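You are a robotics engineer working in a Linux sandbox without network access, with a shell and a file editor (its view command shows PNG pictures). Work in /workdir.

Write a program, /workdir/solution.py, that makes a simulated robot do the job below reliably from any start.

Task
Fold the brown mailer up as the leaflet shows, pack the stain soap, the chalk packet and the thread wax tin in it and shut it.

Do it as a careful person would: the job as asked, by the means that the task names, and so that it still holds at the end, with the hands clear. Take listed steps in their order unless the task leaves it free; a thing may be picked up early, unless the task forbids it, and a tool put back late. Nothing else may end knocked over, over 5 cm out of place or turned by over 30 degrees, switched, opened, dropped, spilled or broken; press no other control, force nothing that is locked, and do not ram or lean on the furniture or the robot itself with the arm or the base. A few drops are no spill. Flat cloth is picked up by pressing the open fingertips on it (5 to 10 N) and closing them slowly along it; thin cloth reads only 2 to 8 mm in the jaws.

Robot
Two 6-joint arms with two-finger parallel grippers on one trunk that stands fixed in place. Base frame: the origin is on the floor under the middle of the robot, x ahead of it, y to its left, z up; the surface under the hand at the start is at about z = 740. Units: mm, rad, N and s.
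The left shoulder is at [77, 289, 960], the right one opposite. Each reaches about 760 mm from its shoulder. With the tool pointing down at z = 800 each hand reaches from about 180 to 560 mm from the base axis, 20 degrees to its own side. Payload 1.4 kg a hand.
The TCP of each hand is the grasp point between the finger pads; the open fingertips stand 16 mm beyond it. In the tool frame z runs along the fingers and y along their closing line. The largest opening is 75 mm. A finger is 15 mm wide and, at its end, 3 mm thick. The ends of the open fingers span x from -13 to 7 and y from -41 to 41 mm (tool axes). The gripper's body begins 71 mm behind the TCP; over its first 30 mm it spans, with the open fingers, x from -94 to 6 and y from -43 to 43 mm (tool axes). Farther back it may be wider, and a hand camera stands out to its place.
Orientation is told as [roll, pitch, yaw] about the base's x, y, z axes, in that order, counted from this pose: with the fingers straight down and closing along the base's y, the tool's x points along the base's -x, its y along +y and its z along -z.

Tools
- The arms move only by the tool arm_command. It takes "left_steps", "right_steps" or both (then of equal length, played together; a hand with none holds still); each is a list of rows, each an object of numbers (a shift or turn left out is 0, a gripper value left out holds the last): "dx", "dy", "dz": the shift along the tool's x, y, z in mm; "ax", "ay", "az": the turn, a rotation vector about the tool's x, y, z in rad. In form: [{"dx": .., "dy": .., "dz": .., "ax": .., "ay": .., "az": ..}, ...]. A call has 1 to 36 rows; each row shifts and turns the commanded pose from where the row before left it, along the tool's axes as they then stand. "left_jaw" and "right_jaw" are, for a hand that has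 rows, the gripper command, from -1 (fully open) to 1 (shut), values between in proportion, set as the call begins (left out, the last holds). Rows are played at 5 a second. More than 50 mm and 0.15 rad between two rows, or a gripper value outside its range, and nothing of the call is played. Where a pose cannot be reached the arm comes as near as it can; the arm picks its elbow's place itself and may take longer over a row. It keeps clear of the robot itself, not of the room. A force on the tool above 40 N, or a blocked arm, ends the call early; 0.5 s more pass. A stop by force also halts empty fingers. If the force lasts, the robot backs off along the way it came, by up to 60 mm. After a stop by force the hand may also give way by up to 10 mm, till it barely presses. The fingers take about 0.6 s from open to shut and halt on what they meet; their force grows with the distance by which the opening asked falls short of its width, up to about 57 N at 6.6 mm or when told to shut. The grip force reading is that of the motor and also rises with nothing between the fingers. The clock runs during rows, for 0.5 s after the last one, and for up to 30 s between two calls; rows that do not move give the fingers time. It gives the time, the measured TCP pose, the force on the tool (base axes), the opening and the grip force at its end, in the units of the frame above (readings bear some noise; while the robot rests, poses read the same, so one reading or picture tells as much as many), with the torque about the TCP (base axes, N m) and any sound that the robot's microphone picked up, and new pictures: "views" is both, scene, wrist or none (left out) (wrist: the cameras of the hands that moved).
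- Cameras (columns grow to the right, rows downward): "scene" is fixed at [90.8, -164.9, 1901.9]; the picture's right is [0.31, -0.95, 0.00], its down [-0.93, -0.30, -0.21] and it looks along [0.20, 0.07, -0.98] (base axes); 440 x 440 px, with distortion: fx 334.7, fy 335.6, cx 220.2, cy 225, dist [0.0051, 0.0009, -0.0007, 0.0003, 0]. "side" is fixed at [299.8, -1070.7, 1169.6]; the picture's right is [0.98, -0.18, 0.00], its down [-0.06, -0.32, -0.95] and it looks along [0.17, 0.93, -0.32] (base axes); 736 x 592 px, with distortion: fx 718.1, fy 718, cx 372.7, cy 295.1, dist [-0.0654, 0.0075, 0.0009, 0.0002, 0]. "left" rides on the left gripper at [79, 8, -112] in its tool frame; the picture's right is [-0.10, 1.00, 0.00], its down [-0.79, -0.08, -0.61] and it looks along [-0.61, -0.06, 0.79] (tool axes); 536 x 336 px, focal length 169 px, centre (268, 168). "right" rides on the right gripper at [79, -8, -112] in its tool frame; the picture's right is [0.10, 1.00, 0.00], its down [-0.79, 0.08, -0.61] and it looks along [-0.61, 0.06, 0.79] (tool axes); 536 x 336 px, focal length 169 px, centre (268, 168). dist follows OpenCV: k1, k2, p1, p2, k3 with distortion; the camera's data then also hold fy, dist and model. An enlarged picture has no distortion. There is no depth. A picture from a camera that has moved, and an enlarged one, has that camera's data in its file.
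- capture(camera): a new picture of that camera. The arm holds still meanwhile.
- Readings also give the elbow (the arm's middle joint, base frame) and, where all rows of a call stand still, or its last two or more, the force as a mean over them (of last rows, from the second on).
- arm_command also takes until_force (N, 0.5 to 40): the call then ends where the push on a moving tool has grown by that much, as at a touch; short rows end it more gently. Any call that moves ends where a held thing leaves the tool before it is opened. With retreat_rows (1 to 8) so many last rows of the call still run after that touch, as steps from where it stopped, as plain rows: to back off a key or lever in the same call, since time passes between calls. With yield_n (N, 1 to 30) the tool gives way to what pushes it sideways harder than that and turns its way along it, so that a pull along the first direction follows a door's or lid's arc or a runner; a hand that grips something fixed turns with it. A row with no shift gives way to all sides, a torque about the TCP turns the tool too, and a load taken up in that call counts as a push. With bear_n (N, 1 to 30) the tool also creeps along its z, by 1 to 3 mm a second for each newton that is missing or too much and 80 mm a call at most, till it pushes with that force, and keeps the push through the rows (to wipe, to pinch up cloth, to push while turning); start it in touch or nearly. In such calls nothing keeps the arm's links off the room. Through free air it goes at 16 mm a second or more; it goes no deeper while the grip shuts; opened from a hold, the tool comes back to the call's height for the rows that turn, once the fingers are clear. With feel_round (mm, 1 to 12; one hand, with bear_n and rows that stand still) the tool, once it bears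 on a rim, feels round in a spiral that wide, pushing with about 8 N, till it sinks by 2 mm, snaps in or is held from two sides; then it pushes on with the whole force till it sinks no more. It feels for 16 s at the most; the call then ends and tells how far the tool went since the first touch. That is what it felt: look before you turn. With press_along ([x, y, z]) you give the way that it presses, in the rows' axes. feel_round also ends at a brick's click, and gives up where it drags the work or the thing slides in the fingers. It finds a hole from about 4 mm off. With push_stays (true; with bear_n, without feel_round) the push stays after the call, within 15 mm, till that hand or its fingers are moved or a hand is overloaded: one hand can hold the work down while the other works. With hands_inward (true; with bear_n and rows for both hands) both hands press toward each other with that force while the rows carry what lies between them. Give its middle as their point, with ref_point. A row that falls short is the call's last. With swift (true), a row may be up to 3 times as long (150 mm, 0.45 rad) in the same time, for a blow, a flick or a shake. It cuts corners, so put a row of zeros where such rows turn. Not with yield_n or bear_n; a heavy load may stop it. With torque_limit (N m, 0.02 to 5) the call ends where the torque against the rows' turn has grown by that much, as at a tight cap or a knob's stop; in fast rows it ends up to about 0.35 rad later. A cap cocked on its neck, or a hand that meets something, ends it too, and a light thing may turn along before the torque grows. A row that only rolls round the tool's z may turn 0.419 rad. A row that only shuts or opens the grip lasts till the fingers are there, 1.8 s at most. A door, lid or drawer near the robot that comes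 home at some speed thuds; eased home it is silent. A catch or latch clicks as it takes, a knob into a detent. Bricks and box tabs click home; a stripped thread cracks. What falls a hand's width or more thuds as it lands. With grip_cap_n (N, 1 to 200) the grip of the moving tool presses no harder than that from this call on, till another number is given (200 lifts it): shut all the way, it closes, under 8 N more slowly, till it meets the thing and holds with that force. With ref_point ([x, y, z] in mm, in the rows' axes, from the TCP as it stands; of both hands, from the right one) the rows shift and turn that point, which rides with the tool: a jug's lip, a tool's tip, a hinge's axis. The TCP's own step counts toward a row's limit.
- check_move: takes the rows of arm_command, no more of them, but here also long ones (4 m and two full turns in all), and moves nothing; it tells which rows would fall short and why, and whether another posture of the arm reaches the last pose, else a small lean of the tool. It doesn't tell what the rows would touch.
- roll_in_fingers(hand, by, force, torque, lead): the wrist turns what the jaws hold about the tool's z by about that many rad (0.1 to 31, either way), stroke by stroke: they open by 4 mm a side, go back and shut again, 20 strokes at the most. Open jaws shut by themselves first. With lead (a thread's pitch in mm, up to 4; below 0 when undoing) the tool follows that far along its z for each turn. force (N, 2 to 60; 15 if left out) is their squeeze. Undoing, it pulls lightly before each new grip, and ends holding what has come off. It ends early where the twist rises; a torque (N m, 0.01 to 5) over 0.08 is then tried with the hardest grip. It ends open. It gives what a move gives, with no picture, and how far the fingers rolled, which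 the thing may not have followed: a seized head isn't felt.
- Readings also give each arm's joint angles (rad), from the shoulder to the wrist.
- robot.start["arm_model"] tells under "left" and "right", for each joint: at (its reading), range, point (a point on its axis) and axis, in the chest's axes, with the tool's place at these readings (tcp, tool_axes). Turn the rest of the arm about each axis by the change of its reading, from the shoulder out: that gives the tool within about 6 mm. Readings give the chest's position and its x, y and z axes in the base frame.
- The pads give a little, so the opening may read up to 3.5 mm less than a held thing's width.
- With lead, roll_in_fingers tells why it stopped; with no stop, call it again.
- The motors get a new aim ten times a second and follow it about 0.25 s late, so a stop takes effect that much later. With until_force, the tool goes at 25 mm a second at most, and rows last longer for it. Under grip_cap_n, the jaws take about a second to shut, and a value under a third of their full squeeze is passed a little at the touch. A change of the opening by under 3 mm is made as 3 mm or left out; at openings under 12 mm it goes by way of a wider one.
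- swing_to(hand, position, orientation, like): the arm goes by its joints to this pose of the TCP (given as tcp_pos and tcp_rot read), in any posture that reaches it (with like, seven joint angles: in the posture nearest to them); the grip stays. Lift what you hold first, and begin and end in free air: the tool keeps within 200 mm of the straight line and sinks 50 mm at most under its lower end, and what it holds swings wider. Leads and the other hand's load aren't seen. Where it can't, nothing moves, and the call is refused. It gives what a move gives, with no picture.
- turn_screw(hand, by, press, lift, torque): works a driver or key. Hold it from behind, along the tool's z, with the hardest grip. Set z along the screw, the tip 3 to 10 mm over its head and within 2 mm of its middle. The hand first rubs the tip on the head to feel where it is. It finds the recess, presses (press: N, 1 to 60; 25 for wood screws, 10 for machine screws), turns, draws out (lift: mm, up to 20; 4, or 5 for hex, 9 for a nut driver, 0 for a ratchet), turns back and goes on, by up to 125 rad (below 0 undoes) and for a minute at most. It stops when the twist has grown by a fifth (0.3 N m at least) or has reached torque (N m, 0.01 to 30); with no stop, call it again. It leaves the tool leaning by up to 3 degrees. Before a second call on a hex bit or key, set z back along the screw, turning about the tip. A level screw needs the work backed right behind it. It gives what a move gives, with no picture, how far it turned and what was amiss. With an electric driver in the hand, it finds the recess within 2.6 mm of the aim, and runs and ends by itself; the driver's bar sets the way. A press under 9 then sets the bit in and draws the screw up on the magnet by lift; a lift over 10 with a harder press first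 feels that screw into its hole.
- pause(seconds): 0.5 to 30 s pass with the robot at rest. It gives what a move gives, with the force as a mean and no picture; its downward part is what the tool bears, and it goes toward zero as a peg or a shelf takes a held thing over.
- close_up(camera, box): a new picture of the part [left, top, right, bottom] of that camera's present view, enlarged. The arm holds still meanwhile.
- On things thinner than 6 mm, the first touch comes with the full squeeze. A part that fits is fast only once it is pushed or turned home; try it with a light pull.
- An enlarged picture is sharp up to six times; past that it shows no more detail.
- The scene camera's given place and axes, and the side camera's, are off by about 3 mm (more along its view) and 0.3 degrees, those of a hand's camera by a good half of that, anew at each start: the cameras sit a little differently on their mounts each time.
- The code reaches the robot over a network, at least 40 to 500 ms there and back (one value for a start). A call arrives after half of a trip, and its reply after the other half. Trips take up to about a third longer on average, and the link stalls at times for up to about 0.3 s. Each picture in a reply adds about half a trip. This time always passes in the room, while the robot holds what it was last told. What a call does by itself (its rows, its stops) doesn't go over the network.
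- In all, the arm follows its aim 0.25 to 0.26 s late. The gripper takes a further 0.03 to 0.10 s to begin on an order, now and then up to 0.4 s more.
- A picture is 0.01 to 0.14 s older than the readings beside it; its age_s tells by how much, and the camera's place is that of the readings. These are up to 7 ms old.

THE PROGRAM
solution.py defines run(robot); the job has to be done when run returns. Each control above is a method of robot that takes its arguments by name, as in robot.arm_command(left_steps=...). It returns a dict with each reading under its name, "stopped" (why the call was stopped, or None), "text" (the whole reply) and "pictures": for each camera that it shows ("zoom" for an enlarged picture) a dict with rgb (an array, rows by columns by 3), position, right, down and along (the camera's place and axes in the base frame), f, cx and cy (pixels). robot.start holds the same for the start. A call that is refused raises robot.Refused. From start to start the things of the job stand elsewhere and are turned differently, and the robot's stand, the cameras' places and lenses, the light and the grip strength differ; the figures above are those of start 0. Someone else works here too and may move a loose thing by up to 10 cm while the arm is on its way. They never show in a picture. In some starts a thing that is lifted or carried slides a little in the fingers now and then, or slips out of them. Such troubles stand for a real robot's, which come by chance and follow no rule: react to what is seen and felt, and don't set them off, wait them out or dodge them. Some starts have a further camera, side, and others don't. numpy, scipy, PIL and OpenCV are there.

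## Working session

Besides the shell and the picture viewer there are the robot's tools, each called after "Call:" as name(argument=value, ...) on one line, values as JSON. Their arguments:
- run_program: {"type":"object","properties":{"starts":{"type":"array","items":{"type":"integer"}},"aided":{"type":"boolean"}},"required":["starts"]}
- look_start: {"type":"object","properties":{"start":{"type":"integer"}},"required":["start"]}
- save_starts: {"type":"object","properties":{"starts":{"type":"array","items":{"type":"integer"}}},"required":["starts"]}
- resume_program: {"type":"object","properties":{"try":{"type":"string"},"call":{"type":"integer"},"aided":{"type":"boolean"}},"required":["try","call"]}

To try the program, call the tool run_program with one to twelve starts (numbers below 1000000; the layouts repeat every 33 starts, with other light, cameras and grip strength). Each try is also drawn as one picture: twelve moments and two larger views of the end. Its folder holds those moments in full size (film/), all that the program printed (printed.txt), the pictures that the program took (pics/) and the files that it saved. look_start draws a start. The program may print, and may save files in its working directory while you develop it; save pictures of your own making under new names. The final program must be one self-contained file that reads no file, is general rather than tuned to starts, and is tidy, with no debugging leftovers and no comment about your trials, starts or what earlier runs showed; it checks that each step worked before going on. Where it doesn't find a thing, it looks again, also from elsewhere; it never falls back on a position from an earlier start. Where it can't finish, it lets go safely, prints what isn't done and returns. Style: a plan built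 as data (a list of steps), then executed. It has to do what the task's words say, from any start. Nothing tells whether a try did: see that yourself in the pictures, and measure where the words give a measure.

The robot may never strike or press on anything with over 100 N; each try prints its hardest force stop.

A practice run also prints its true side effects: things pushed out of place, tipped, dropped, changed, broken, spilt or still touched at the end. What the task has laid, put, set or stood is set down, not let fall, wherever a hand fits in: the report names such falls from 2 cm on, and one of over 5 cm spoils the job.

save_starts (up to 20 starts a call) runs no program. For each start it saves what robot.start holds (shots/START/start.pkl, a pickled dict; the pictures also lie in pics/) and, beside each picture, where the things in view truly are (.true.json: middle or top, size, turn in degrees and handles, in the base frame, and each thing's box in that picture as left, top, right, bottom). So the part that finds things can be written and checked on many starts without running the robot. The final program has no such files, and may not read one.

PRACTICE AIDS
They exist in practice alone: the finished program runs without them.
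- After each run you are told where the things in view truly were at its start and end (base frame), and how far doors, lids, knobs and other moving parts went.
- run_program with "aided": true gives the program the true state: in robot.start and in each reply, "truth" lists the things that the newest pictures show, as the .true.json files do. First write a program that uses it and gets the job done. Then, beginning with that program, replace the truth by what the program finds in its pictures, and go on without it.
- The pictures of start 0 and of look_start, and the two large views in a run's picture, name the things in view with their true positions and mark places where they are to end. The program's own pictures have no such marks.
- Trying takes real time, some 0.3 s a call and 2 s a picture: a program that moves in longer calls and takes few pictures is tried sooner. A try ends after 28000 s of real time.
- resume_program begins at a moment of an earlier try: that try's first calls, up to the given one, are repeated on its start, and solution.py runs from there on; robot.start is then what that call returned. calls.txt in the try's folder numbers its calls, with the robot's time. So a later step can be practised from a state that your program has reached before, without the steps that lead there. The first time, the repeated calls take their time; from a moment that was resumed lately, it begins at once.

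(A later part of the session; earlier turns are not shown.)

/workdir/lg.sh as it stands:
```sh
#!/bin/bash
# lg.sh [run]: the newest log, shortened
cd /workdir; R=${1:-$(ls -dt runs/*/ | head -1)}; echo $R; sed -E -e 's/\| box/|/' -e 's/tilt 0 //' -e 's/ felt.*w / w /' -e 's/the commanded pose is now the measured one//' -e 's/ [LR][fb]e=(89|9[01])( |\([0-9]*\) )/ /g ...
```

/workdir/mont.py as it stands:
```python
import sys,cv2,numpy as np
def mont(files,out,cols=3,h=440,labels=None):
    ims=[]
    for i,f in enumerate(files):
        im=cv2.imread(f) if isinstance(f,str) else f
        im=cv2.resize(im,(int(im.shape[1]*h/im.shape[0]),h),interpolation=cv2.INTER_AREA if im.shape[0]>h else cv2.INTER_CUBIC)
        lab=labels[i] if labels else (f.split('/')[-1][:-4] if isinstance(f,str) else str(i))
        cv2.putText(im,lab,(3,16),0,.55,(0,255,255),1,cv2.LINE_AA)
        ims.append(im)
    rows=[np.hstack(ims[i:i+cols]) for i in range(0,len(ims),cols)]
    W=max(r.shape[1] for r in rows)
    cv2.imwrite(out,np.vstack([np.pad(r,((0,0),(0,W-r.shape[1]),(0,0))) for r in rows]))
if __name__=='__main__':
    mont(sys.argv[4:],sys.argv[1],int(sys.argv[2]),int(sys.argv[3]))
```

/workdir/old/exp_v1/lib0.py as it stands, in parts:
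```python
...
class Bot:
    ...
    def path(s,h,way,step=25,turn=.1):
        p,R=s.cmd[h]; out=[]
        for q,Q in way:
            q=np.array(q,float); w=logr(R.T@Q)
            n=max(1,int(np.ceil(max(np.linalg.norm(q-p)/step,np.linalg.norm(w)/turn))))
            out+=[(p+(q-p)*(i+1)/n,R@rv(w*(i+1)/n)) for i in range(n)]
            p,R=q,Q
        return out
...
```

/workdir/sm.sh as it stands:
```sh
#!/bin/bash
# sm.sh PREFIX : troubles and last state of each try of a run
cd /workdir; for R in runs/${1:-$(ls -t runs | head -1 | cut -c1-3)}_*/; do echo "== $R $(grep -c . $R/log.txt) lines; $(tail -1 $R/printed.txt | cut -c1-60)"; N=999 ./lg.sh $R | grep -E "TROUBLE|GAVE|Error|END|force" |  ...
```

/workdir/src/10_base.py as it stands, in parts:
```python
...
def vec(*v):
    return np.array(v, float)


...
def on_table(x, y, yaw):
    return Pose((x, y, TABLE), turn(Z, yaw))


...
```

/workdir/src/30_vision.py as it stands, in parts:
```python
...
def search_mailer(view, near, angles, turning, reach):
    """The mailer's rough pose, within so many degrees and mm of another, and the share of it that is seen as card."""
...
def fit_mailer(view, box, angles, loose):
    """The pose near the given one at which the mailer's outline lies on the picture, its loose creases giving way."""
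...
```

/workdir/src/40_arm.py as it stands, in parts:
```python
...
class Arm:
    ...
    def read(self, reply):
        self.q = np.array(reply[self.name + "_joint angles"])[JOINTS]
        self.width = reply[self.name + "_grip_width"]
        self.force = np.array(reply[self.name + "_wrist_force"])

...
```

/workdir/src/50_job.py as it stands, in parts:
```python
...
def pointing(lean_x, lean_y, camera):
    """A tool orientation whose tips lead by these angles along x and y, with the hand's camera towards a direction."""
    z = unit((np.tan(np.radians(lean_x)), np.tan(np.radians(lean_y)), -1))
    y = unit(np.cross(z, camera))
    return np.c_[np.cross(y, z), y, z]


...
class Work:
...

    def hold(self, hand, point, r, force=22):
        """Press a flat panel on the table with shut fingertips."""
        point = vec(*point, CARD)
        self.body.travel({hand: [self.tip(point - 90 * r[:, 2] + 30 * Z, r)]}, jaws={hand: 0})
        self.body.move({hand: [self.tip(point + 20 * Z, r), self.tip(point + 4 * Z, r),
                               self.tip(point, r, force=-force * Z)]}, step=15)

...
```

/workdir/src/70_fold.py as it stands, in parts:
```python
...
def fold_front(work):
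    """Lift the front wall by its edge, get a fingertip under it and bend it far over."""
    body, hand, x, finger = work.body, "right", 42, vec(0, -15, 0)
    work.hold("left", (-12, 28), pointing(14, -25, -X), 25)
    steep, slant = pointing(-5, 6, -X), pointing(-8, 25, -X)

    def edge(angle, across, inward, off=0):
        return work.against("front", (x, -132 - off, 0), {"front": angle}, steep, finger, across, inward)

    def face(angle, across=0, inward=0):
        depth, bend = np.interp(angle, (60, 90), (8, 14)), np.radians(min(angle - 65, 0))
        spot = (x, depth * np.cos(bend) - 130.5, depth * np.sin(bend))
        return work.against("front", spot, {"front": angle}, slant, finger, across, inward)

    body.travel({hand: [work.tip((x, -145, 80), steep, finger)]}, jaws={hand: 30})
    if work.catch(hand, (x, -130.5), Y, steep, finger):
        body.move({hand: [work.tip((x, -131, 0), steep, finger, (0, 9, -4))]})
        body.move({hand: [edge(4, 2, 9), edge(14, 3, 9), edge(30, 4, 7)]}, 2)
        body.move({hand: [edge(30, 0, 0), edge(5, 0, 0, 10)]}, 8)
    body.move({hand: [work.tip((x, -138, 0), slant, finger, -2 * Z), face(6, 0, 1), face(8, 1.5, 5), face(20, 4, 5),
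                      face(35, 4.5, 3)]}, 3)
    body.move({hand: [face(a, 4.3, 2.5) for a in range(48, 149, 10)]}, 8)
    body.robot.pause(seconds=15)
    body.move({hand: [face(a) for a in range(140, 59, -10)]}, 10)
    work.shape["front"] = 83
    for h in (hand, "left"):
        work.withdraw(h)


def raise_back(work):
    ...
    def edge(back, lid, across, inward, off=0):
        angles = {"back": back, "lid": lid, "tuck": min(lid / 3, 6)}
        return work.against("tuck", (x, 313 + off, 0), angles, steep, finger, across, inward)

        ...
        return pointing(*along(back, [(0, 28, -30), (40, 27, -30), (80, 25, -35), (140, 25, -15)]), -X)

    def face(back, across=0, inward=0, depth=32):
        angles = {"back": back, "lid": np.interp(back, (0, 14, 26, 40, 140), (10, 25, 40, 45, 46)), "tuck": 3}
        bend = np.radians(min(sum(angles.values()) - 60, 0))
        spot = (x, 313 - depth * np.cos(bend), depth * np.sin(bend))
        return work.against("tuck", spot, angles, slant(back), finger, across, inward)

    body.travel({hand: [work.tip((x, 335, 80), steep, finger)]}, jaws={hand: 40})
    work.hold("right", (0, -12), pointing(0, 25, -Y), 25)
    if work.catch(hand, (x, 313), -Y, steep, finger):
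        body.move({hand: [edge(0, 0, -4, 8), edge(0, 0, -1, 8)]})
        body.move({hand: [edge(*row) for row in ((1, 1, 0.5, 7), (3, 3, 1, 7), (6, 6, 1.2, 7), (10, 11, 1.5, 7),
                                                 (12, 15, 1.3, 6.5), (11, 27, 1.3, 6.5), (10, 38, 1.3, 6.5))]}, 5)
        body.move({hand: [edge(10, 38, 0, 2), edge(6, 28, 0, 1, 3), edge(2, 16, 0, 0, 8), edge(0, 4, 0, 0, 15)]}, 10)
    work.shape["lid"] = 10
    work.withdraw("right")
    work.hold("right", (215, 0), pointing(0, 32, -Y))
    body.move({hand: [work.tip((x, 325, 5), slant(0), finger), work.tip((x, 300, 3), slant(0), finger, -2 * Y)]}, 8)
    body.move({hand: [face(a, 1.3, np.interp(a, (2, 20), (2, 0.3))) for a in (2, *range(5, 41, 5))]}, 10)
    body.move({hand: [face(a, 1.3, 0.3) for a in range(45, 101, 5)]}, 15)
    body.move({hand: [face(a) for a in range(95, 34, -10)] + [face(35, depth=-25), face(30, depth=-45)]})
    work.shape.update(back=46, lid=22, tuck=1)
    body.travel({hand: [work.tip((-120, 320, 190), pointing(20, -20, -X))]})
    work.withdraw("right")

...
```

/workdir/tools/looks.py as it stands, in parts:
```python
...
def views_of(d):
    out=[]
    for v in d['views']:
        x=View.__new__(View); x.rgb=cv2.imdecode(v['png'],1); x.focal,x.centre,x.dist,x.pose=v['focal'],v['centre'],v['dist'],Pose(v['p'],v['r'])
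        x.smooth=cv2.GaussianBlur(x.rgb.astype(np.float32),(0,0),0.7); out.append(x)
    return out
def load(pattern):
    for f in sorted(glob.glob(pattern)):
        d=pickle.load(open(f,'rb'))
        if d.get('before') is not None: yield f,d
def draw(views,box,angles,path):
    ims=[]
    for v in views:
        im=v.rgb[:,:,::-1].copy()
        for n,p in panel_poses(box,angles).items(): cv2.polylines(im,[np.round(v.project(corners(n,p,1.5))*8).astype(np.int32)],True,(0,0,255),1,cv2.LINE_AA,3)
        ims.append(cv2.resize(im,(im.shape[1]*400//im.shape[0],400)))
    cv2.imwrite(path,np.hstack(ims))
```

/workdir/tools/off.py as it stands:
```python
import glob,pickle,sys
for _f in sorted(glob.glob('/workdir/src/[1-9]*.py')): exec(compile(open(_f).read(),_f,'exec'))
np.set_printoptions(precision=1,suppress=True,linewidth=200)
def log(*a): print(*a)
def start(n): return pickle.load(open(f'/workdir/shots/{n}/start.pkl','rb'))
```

```bash
cd /workdir; cat exp/dev.py; cat tools/looks.py tools/ck.py; ls runs | tail -20; ./sm.sh 077
```

```text
# ---- development harness
import pickle, base64, zlib, traceback, time as _time
np.set_printoptions(precision=1, suppress=True, linewidth=220)
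_SNAP=[0]; TAG=['']
def log(*a):
    open('log.txt','a').write(' '.join(f'{x:.1f}' if isinstance(x,(float,np.floating)) else str(x) for x in a)+'\n')
class Counted:
    def __init__(s,robot,n=0): s._r=robot; s.n=n; s.start=robot.start; s.Refused=robot.Refused; s.last=robot.start; s.pic=robot.start; s.T={}
    def __getattr__(s,name):
        f=getattr(s._r,name)
        def g(**kw):
            r=f(**kw); s.n+=1; s.last=r
            if 'time' in r: s.lastmove=r
            if r.get('pictures'): s.pic=r; s.T.update(things(r))
            extra=[f'{k}: {v}' for k,v in r.items() if not any(w in k for w in ('stops so far','tcp','force','torque','grip_','joint','elbow','chest','time','text','stopped','truth','pictures','taken'))]
            if r.get('stopped'): extra.append(r['stopped'])
            if extra and name!='check_move': log('   note',s.n,extra)
            return r
        return g
SHORT=lambda n:n.replace("brown mailer ","").replace('left ','L').replace('right ','R').replace(' wall','').replace('wall ','').replace('lid wing','wing').replace('front ear','fe').replace('back ear','be').replace(' flap','')
ORDER='front back Lfe Rfe Lbe Rbe Louter Ltop Linner Router Rtop Rinner lid Lwing Rwing tuck'.split()
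LONG={SHORT(n):n for n in PANELS}
def angles_of(T):
    A={SHORT(n):t['now'] for n,t in T.items() if 'now' in t}
    m=T.get('brown mailer')
    if m:
        P={SHORT(n):t for n,t in T.items()}; frame=on_table(*m['centre'][:2],m['yaw'])
        for wall,k in (('back',1),('front',-1)):
            for e,sx in (('L',-1),('R',1)):
                n=e+wall[0]+'e'
                if wall not in A and n in P:
                    c=frame.inverse()(P[n]['centre']); G=np.arange(0,170,2.)
                    A[wall]=G[np.argmin([np.linalg.norm((panel_poses(Pose(),{wall:g,LONG[n]:A[n]})[LONG[n]]((sx*128.7,k*96.6,1.5))-c)[1:]) for g in G])]
    return A
def snap(tag,rgb):
    cv2.imwrite(f's{_SNAP[0]:03d}_{tag.replace(" ","_")}.jpg',rgb[:,:,::-1]); _SNAP[0]+=1
def report(work,tag,T):
    A=angles_of(T); m=T.get('brown mailer'); out=''
    if m:
        out='box %.0f %.0f %.0f tilt %d'%(*m['centre'][:2],m['yaw'],m['tilt'])
        if work.box: out+=' err %.1f %.1f %.1f'%(*(work.box.p[:2]-m['centre'][:2]),wrap(work.box.yaw-m['yaw']))
    items=[]
    for it in ITEMS:
        if it.name in T and work.box and np.abs(work.box.inverse()(T[it.name]['centre'])[:2]).max()<130:
            t=T[it.name]; fr=on_table(*m['centre'][:2],m['yaw']) if m else work.box
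            items.append('%s(%.0f %.0f %.0f y%.0f t%d)'%(it.name.split()[-1],*fr.inverse()(t['centre']),wrap(t['yaw']-fr.yaw),t['tilt']))
    log(f'[{work.body.robot.n}] {tag}:',' '.join(f'{k}={A[k]:.0f}'+(f'({work.shape[LONG[k]]:.0f})' if abs(A[k]-work.shape[LONG[k]])>3.5 else '') for k in ORDER if k in A and (abs(A[k])>1.5 or work.shape[LONG[k]])),'|',out,*items)
    return A
def things(r): return {t['name']:t for t in r.get('truth',[])}
def side_picture(work,tag,point=None,size=460):
    b=work.body
    if 'side' not in work.sidecam: return {}
    v=View(work.sidecam['side']);m=work.box((0,20,70)) if point is None else point;u=v.project(m);k=size/2*v.focal[0]/v.pose.inverse()(m)[2]
    H,W=v.rgb.shape[:2];k=min(k,H/1.6-1);u=np.clip(u,[k,k*.8],[W-k,H-k*.8])
    r=b.robot.close_up(camera='side',box=[int(u[0]-k),int(u[1]-k*.8),int(u[0]+k),int(u[1]+k*.8)])
    snap(tag,r['pictures']['zoom']['rgb']); return things(r)
def truth(work,tag='',side=True,scene=True):
    T={}
    if scene or 'side' not in work.sidecam: v=work.body.view('scene',work.box(cuboid((-230,-120,0),(230,200,0)))); T=things(work.body.robot.pic); snap(tag,v.rgb)
    if side: T.update(side_picture(work,tag))
    return report(work,tag,T)
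def keep(work,tag,views,T,before=None):
    pickle.dump(dict(tag=tag,views=[dict(png=cv2.imencode('.png',v.rgb)[1],focal=v.focal,centre=v.centre,dist=v.dist,p=v.pose.p,r=v.pose.r) for v in views],before=before,box=work.box and (work.box.p,work.box.yaw),shape=dict(work.shape),truth=T,angles={LONG[k]:v for k,v in angles_of(T).items()}),open(f'look_{work.body.robot.n:04d}.pkl','wb'))
def where(work,*hands,tag=''):
    for h in hands:
        a=work.arms[h];p=a.pose()
        log('   ',tag,h[0],'tip',work.box.inverse()(p.p),'miss',work.box.r.T@(p.p-a.goal.p),'read',-work.box.r.T@a.force,'felt','w',a.width)
_look=Work.look
def strip(views,h=330): return np.hstack([cv2.resize(v.rgb,(v.rgb.shape[1]*h//v.rgb.shape[0],h),interpolation=cv2.INTER_AREA) for v in views])
def look(self,*loose,**k):
    r=self.body.robot; r.T={}; before=(self.box.p,self.box.yaw,dict(self.shape),loose); self.views=[]
    try: return _look(self,*loose,**k)
    finally:
        if self.views:
            T=r.T; snap(TAG[0],strip(self.views))
            if SIDE and self.shape['front']: T.update(side_picture(self,TAG[0]))
            keep(self,TAG[0],self.views,T,before); A=report(self,TAG[0],T)
            if FEED: self.shape.update({LONG[k]:v for k,v in A.items() if LONG[k] in loose})
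Work.look=look
FEED=False
_find=find_item
def find_item(view,item,*a,**k):
    p=_find(view,item,*a,**k); r=WORK[0].body.robot; t=things(r.pic).get(item.name); cam=list(r.pic['pictures'])[0]
    log(f'    [{r.n}] {cam} {item.name}:',None if p is None else '%.0f %.0f %.0f'%(*p.p[:2],p.yaw),'' if not t else 'true %.0f %.0f %.0f y%.0f t%d'%(*t['centre'],t['yaw'],t['tilt']))
    if cam in HANDS: keep(WORK[0],'wrist '+item.name,[view],things(r.pic))
    return p
WORK=[None]
def enc(o):
    if isinstance(o,Item): return ('@item',o.name)
    if isinstance(o,Counted): return None
    if isinstance(o,list) and o and isinstance(o[0],View): return []
    if isinstance(o,TableMap): return ('@obj','TableMap',dict(cell=o.cell,low=o.low))
    if isinstance(o,(Work,Body,Arm,Pose,View,Table)): return ('@obj',type(o).__name__,enc(o.__dict__))
    if isinstance(o,dict): return {enc(k):enc(v) for k,v in o.items()}
    if isinstance(o,(list,tuple)): return type(o)(enc(v) for v in o)
    if isinstance(o,np.ndarray) and o.ndim==3 and o.size>1e5: return ('@zeros',o.shape,str(o.dtype))
    if isinstance(o,np.ndarray) and o.size>5e4: return ('@half',np.minimum(o,255).astype(np.uint8))
    return o
def dec(o):
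    if isinstance(o,tuple) and o and isinstance(o[0],str) and o[0][:1]=='@':
        if o[0]=='@obj': c=globals()[o[1]];x=c.__new__(c);x.__dict__.update(dec(o[2]));return x
        if o[0]=='@zeros': return np.zeros(o[1],o[2])
        if o[0]=='@half': return o[1].astype(float)
        if o[0]=='@item': return next(i for i in ITEMS if i.name==o[1])
    if isinstance(o,dict): return {dec(k):dec(v) for k,v in o.items()}
    if isinstance(o,(list,tuple)): return type(o)(dec(v) for v in o)
    return o
def checkpoint(work,name,nxt):
    pickle.dump((work.body.robot.n,nxt,enc(work)),open(f'ck_{name}.pkl','wb'))
def short_name(entry): return entry[1].__name__+''.join('_'+(a.name.split()[-1] if isinstance(a,Item) else a[0] if isinstance(a,str) else str(len(a))) for a in entry[2])
def steps(work,first,last=None,retry=True):
    names=[short_name(e) for e in PLAN]
    a=names.index(first) if first else 0; b=names.index(last)+1 if last else len(PLAN)
    for i in range(a,b):
        TAG[0]=names[i]; checkpoint(work,names[i],names[i])
        if retry:
            if not attempt(work,PLAN[i]): log('GAVE UP at',names[i]); return False
        else: PLAN[i][1](work,*PLAN[i][2])
    checkpoint(work,names[b] if b<len(PLAN) else 'end',names[b] if b<len(PLAN) else None)
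    log('END calls',work.body.robot.n); return True
_let_go=Work.let_go
def let_go(self):
    log(f'[{self.body.robot.n}] TROUBLE in',TAG[0],':',traceback.format_exc().strip().split('\n')[-1],'@',[f'{f.name}:{f.lineno}' for f in traceback.extract_tb(sys.exc_info()[2])][1:])
    if self.box: where(self,*HANDS); truth(self,'trouble')
    if STOP is True or STOP and TAG[0].startswith(STOP): raise SystemExit
    _let_go(self)
Work.let_go=let_go
import sys
SIDE=False; STOP=False
def run(robot):
    nxt=None
    if STATE:
        n,nxt,e=pickle.loads(zlib.decompress(base64.b64decode(STATE))); work=dec(e); work.body.robot=Counted(robot,n); work.arms=work.body.arms
        work.body.__dict__.setdefault('clicks',0); work.__dict__.setdefault('latched',{h for h in HANDS if work.shape[h+' outer']>80})
    else:
        work=Work(Counted(robot)); work.sidecam={k:v for k,v in robot.start['pictures'].items() if k=='side'}
    WORK[0]=work
    try: experiment(work,nxt)
    except SystemExit: pass
    except Exception:
        log(traceback.format_exc())
        if work.box: where(work,*HANDS); truth(work,'crash')
TRACE=None
_play=Body.play
def play(self,commands,*a,**k):
    _play(self,commands,*a,**k)
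    w=WORK[0]; f=sys._getframe(1)
    while f.f_code.co_name in ('play','drive','move','follow','travel','grip'): f=f.f_back
    if TRACE and w.box and sys._getframe(1).f_code.co_name!='play':
        mode=TRACE(f.f_code.co_name,f.f_lineno,self.robot.n)
        if mode: where(w,*commands,tag=f'{self.robot.n} {f.f_code.co_name}:{f.f_lineno}')
        if mode and mode>1: truth(w,f'{f.f_code.co_name}{f.f_lineno}',side=mode>2,scene=mode!=3)
        if mode==5:
            for h in commands: snap('wrist',self.view(h).rgb)
Body.play=play
def line(text,nth=0):
    return [i+1 for i,l in enumerate(SOURCE.split('\n')) if text in l][nth]
import sys,time; sys.path.insert(0,'/workdir/tools')
import off; from off import *
def views_of(d):
    out=[]
    for v in d['views']:
        x=View.__new__(View); x.rgb=cv2.imdecode(v['png'],1); x.focal,x.centre,x.dist,x.pose=v['focal'],v['centre'],v['dist'],Pose(v['p'],v['r'])
        x.smooth=cv2.GaussianBlur(x.rgb.astype(np.float32),(0,0),0.7); out.append(x)
    return out
def load(pattern):
    for f in sorted(glob.glob(pattern)):
        d=pickle.load(open(f,'rb'))
        if d.get('before') is not None: yield f,d
def draw(views,box,angles,path):
    ims=[]
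    for v in views:
        im=v.rgb[:,:,::-1].copy()
        for n,p in panel_poses(box,angles).items(): cv2.polylines(im,[np.round(v.project(corners(n,p,1.5))*8).astype(np.int32)],True,(0,0,255),1,cv2.LINE_AA,3)
        ims.append(cv2.resize(im,(im.shape[1]*400//im.shape[0],400)))
    cv2.imwrite(path,np.hstack(ims))
import sys; sys.path.insert(0,'/workdir/tools')
import off; from off import *
_d=open('/workdir/exp/dev.py').read(); exec(_d[_d.index('def dec('):_d.index('def checkpoint')])
def ck(path):
    n,nxt,e=pickle.load(open(path,'rb')); w=dec(e); w.arms=w.body.arms; w.__dict__.setdefault('latched',set()); return w
def offset(w,h,way):
    a=w.arms[h]; q=a.solve(way.pose,a.zero,way.wrench); c=q+a.torques(q,way.wrench)/a.STIFFNESS+a.drag(q)*np.sign(a.torques(q,way.wrench))+a.BIAS
    t=a.nominal(q).twist_to(a.nominal(c)); tc=(a.nominal(c)*TIP.inverse()).p-(a.nominal(q)*TIP.inverse()).p
    return round(np.linalg.norm(tc),1),round(np.degrees(np.linalg.norm(t[3:])),1),np.degrees(c-q)
065_start14
066_start14
067_start14
068_start14
069_start14
070_start14
071_start14
072_start14
073_start14
074_start14
075_start14
076_start14
077_start0
077_start13
077_start2
077_start5
077_start7
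077_start9
078_start13
079_start13
== runs/077_start0/ 96 lines; Trouble at 'fold the left wing': the left hand cannot reach 
[97] TROUBLE in slide_blank : an arm was stopped: ['left hand out of reach, approached as far as the arm can'] @ ['slide_blank:1132', 'slide_stroke:1121', 'move:783', 'dr
   note 106 ['stopped in row 5 (right hand): the force on the tool passed its limit at 40 N (the readings are from after the stop); ']
[106] TROUBLE in slide_blank : an arm was stopped: stopped in row 5 (right hand): the force on the tool passed its limit at 40 N (the readings are from after the stop);  
[163] TROUBLE in fold_front : the crease of the front stands at 0 degrees @ ['check:1704']
[287] TROUBLE in fold_ears_r : the crease of the right back ear stands at -3 degrees @ ['check:1704']
[334] TROUBLE in fold_ears_r : the crease of the right back ear stands at -3 degrees @ ['check:1704']
[431] TROUBLE in fold_ears_l : the crease of the left back ear stands at -3 degrees @ ['check:1704']
[743] TROUBLE in fold_wing_l : the left hand cannot reach [415.  84. 879.] @ ['fold_wing:1589', 'follow:789', 'move:780']
[772] TROUBLE in fold_wing_l : the left hand cannot reach [420.  73. 879.] @ ['fold_wing:1589', 'follow:789', 'move:780']
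[800] TROUBLE in fold_wing_l : the left hand cannot reach [421.  73. 879.] @ ['fold_wing:1589', 'follow:789', 'move:780']
[828] TROUBLE in fold_wing_l : the left hand cannot reach [423.  73. 879.] @ ['fold_wing:1589', 'follow:789', 'move:780']
GAVE UP at fold_wing_l
[830] trouble: front=90 back=91 lid=5 Lwing=106(62) Rwing=89(93) tuck=0 | 392 -7 -86 err -0.9 4.2 0.6
== runs/077_start13/ 52 lines; Trouble at 'raise the back wall': an arm was stopped: stoppe
[124] TROUBLE in fold_front : the crease of the front stands at 2 degrees @ ['check:1704']
[148] TROUBLE in fold_front : the crease of the front stands at 6 degrees @ ['check:1704']
[185] TROUBLE in raise_back : an arm was stopped: stopped in row 17 (right hand): the arm was blocked (hand on something outside);  @ ['raise_back:1376', 'hold:992', 'mov
[208] TROUBLE in raise_back : an arm was stopped: stopped in row 17 (right hand): the arm was blocked (hand on something outside);  @ ['raise_back:1376', 'hold:992', 'mov
[231] TROUBLE in raise_back : an arm was stopped: stopped in row 17 (right hand): the arm was blocked (hand on something outside);  @ ['raise_back:1376', 'hold:992', 'mov
[254] TROUBLE in raise_back : an arm was stopped: stopped in row 17 (right hand): the arm was blocked (hand on something outside);  @ ['raise_back:1376', 'hold:992', 'mov
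GAVE UP at raise_back
[256] trouble: front=81 lid=8 | 386 -28 -25 err 5.2 3.0 0.1
== runs/077_start2/ 41 lines; Trouble at 'raise the back wall': an arm was stopped: stoppe
   note 141 ['stopped in row 32 (right hand): the force on the tool passed its limit at 40 N (the readings are from after the stop); ']
[141] TROUBLE in raise_back : an arm was stopped: stopped in row 32 (right hand): the force on the tool passed its limit at 40 N (the readings are from after the stop);  
[164] TROUBLE in raise_back : an arm was stopped: stopped in row 17 (right hand): the arm was blocked (hand on something outside);  @ ['raise_back:1376', 'hold:992', 'mov
[187] TROUBLE in raise_back : an arm was stopped: stopped in row 17 (right hand): the arm was blocked (hand on something outside);  @ ['raise_back:1376', 'hold:992', 'mov
[210] TROUBLE in raise_back : an arm was stopped: stopped in row 17 (right hand): the arm was blocked (hand on something outside);  @ ['raise_back:1376', 'hold:992', 'mov
GAVE UP at raise_back
[212] trouble: front=82 back=-1 lid=8 | 395 -34 -24 err -3.4 4.3 0.3
== runs/077_start5/ 48 lines; Trouble at 'raise the back wall': an arm was stopped: stoppe
   note 129 ['stopped in row 9 (left hand): the force on the tool passed its limit at 40 N (the readings are from after the stop); ']
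[129] TROUBLE in fold_front : an arm was stopped: stopped in row 9 (left hand): the force on the tool passed its limit at 40 N (the readings are from after the stop);  @ 
[171] TROUBLE in raise_back : an arm was stopped: stopped in row 17 (right hand): the arm was blocked (hand on something outside);  @ ['raise_back:1376', 'hold:992', 'mov
[194] TROUBLE in raise_back : an arm was stopped: stopped in row 17 (right hand): the arm was blocked (hand on something outside);  @ ['raise_back:1376', 'hold:992', 'mov
[217] TROUBLE in raise_back : an arm was stopped: stopped in row 17 (right hand): the arm was blocked (hand on something outside);  @ ['raise_back:1376', 'hold:992', 'mov
[240] TROUBLE in raise_back : an arm was stopped: stopped in row 17 (right hand): the arm was blocked (hand on something outside);  @ ['raise_back:1376', 'hold:992', 'mov
GAVE UP at raise_back
[242] trouble: front=82 lid=8 | 373 36 -28 err -7.9 0.8 -0.3
== runs/077_start7/ 52 lines; The right hand does not draw back freely: an arm was stopped
[384] TROUBLE in roll_side_r : the right side wall's tabs have not clicked home @ ['roll_side:1548']
[425] TROUBLE in roll_side_r : an arm was stopped: ['right hand out of reach, approached as far as the arm can'] @ ['roll_side:1530', 'follow:789', 'move:783', 'drive:750
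   note 453 ['stopped in row 3 (right hand): the force on the tool passed its limit at 40 N (the readings are from after the stop); ']
[453] TROUBLE in roll_side_r : an arm was stopped: stopped in row 3 (right hand): the force on the tool passed its limit at 40 N (the readings are from after the stop);  
[493] TROUBLE in roll_side_r : an arm was stopped: ['right hand out of reach, approached as far as the arm can'] @ ['roll_side:1530', 'follow:789', 'move:783', 'drive:750
GAVE UP at roll_side_r
[495] trouble: front=86 back=82 Lfe=79 Rfe=85(81) Rbe=117(78) Router=61(48) Rtop=41(0) Rinner=75(0) lid=-6 | 346 0 -87 err -6.3 -10.7 -3.4
== runs/077_start9/ 41 lines; Trouble at 'raise the back wall': an arm was stopped: stoppe
   note 142 ['stopped in row 32 (right hand): the force on the tool passed its limit at 40 N (the readings are from after the stop); ']
[142] TROUBLE in raise_back : an arm was stopped: stopped in row 32 (right hand): the force on the tool passed its limit at 40 N (the readings are from after the stop);  
[165] TROUBLE in raise_back : an arm was stopped: stopped in row 17 (right hand): the arm was blocked (hand on something outside);  @ ['raise_back:1376', 'hold:992', 'mov
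[188] TROUBLE in raise_back : an arm was stopped: stopped in row 17 (right hand): the arm was blocked (hand on something outside);  @ ['raise_back:1376', 'hold:992', 'mov
[211] TROUBLE in raise_back : an arm was stopped: stopped in row 17 (right hand): the arm was blocked (hand on something outside);  @ ['raise_back:1376', 'hold:992', 'mov
GAVE UP at raise_back
[213] trouble: front=80 back=-1 lid=8 | 401 -27 -24 err -9.1 0.5 -0.6
```

```bash
cd /workdir; cp -r src old/src_079; python3 - <<'E'
import re
p='src/70_fold.py'; s=open(p).read()
s=s.replace('''"right", 42, vec(0, -15, 0)
    work.hold("left", (-12, 28), pointing(14, -25, -X), 25)
    steep, slant = pointing(-5, 6, -X), pointing(-8, 25, -X)''','''"right", 42, vec(0, -20, 0)
    work.hold("left", (-12, 28), pointing(14, -25, -X))
    steep, slant = pointing(0, 14, -X), pointing(-8, 25, -X)''')
s=s.replace('''steep, finger)]}, jaws={hand: 30})''','''steep, finger)]}, jaws={hand: 40})''')
s=s.replace('''[edge(4, 2, 9), edge(14, 3, 9), edge(30, 4, 7)]''','''[edge(4, 1.5, 9), edge(14, 2.5, 9), edge(30, 4, 7)]''')
s=s.replace('''pointing(0, 25, -Y), 25)''','''pointing(0, 25, -Y))''')
s=s.replace('''work.hold("right", (215, 0), pointing(0, 32, -Y))''','''work.hold("right", (215, 0), pointing(0, 32, -Y), 15)''')
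open(p,'w').write(s)
p='src/50_job.py'; s=open(p).read()
s=s.replace("def hold(self, hand, point, r, force=22)","def hold(self, hand, point, r, force=20)")
open(p,'w').write(s)
E
cat tools/off.py | head -30; N=999 ./lg.sh runs/077_start0 | grep -E "^\[" | sed -n 8,30p; ls runs/077_start0 | head -80 | tr '\n' ' '
```

```text
import glob,pickle,sys
for _f in sorted(glob.glob('/workdir/src/[1-9]*.py')): exec(compile(open(_f).read(),_f,'exec'))
np.set_printoptions(precision=1,suppress=True,linewidth=200)
def log(*a): print(*a)
def start(n): return pickle.load(open(f'/workdir/shots/{n}/start.pkl','rb'))
[108] trouble:  | 317 -33 -62 err -2.8 2.0 -0.3
[112] slide_blank:  | 317 -33 -62 err -0.7 4.7 -0.2
[118] slide_blank:  | 358 -14 -35 err -1.4 4.3 -0.5
[124] slide_blank:  | 368 -19 -30 err -1.2 4.6 0.2
[133] calibrate_l_5:  | 368 -19 -30 err -1.3 4.6 0.2
[144] calibrate_r_5:  | 368 -19 -30 err -1.3 4.6 0.2
[163] fold_front: front=2 | 368 -18 -29 err -0.9 4.0 -0.7
[163] TROUBLE in fold_front : <run_path>.Failed: the crease of the front stands at 0 degrees @ ['check:1704']
[165] trouble: front=2 | 368 -18 -29 err -0.9 4.0 -0.7
[168] fold_front: front=2 | 368 -18 -29 err -0.9 4.0 -0.7
[187] fold_front: front=79 | 369 -19 -29 err -1.6 4.5 -0.4
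[210] raise_back: front=79 back=38 lid=32(28) tuck=1 | 368 -19 -29 err -0.8 3.5 -0.2
[223] fold_back: front=65(80) back=94(79) Lbe=-13(0) lid=32(47) tuck=1 | 369 -19 -29 err -10.0 -11.7 -0.2
[237] place_mailer: front=80 lid=34 tuck=1 | 389 -8 -89 err -1.2 4.5 -0.2
[287] fold_ears_r: front=74 Rfe=80 lid=34 tuck=1 | 389 -8 -89 err -0.5 3.9 -0.2
[287] TROUBLE in fold_ears_r : <run_path>.Failed: the crease of the right back ear stands at -3 degrees @ ['check:1704']
[289] trouble: front=74 Rfe=80 lid=34 tuck=1 | 389 -8 -89 err -0.5 3.9 -0.2
[292] fold_ears_r: front=74 Rfe=80 lid=34 tuck=1 | 389 -8 -89 err -0.6 3.8 -0.2
[334] fold_ears_r: front=72 Rfe=82 lid=34 tuck=1 | 389 -9 -89 err -0.4 4.6 -0.3
[334] TROUBLE in fold_ears_r : <run_path>.Failed: the crease of the right back ear stands at -3 degrees @ ['check:1704']
[336] trouble: front=72 Rfe=82 lid=34 tuck=1 | 389 -9 -89 err -0.4 4.6 -0.3
[339] fold_ears_r: front=72 Rfe=82 lid=34(38) tuck=1 | 389 -9 -89 err -0.5 4.5 -0.3
[381] fold_ears_r: front=72 back=84 Rfe=84 Rbe=76 tuck=1 | 389 -10 -89 err -0.7 5.1 -0.4
calls.txt ck_calibrate_l_5.pkl ck_calibrate_l_7.pkl ck_calibrate_r_5.pkl ck_calibrate_r_7.pkl ck_clear_table.pkl ck_fold_back.pkl ck_fold_ears_l.pkl ck_fold_ears_r.pkl ck_fold_front.pkl ck_fold_wing_l.pkl ck_fold_wing_r.pkl ck_open_lid.pkl ck_pack_packet.pkl ck_pack_soap.pkl ck_pack_tin.pkl ck_place_mailer.pkl ck_raise_back.pkl ck_roll_side_l.pkl ck_roll_side_r.pkl ck_slide_blank.pkl ck_survey.pkl film film.png log.txt look_0019.pkl look_0035.pkl look_0037.pkl look_0038.pkl look_0041.pkl look_0044.pkl look_0058.pkl look_0061.pkl look_0075.pkl look_0078.pkl look_0092.pkl look_0094.pkl look_0103.pkl look_0112.pkl look_0118.pkl look_0124.pkl look_0133.pkl look_0144.pkl look_0163.pkl look_0168.pkl look_0187.pkl look_0210.pkl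 look_0223.pkl look_0237.pkl look_0287.pkl look_0292.pkl look_0334.pkl look_0339.pkl look_0381.pkl look_0431.pkl look_0436.pkl look_0484.pkl look_0504.pkl look_0560.pkl look_0610.pkl look_0612.pkl look_0636.pkl look_0638.pkl look_0662.pkl look_0664.pkl look_0688.pkl look_0724.pkl look_0755.pkl look_0784.pkl look_0812.pkl pics printed.txt s000_calibrate_l_7.jpg s001_calibrate_r_7.jpg s002_clear_table.jpg s003_trouble.jpg s004_trouble.jpg s005_slide_blank.jpg s006_trouble.jpg s007_trouble.jpg 
```

```bash
cd /workdir; cat > tools/o7.py <<'E'
import sys; sys.path.insert(0,'/workdir/tools')
from looks import *
f,d=next(load('/workdir/runs/077_start0/look_0223.pkl'))
views=views_of(d); p,yaw,shape,loose=d['before']; print(p,yaw,{k:v for k,v in shape.items() if v},loose); print(d['angles']); m=d['truth']['brown mailer']; print(m['centre'],m['yaw'])
box=on_table(*p[:2],yaw)
found,share=search_mailer(views[0],box,shape,44,135); print('search',found.p,found.yaw,share)
loose=['front','back','lid']
b=fit_mailer(views[0],found,shape,loose); print('fit',b.p,b.yaw)
draw(views,b,shape,'/workdir/v/a.png')
draw(views,box,{**shape,**d['angles']},'/workdir/v/b.png')
E
python3 tools/o7.py; python3 mont.py v/c.png 1 400 v/a.png v/b.png
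```

```text
[367.2 -15.5 740. ] -29.190189203961992 {'front': np.float64(79.5), 'back': 83, 'lid': 24, 'tuck': 1} ('back',)
{'tuck': 0.9, 'left wing': -0.1, 'left back ear': -12.8, 'lid': 32.1, 'front': 65.2, 'right front ear': -1.0, 'right wing': -0.0, 'left inner': -0.0, 'left top': -0.0, 'left front ear': -1.0, 'back': 94.0}
[369.0, -19.0, 741.0] -29.0
search [362.2 -25.5 740. ] -29.190189203961992 0.9103806228373702
fit [359.1 -30.6 740. ] -29.16544086096225
```

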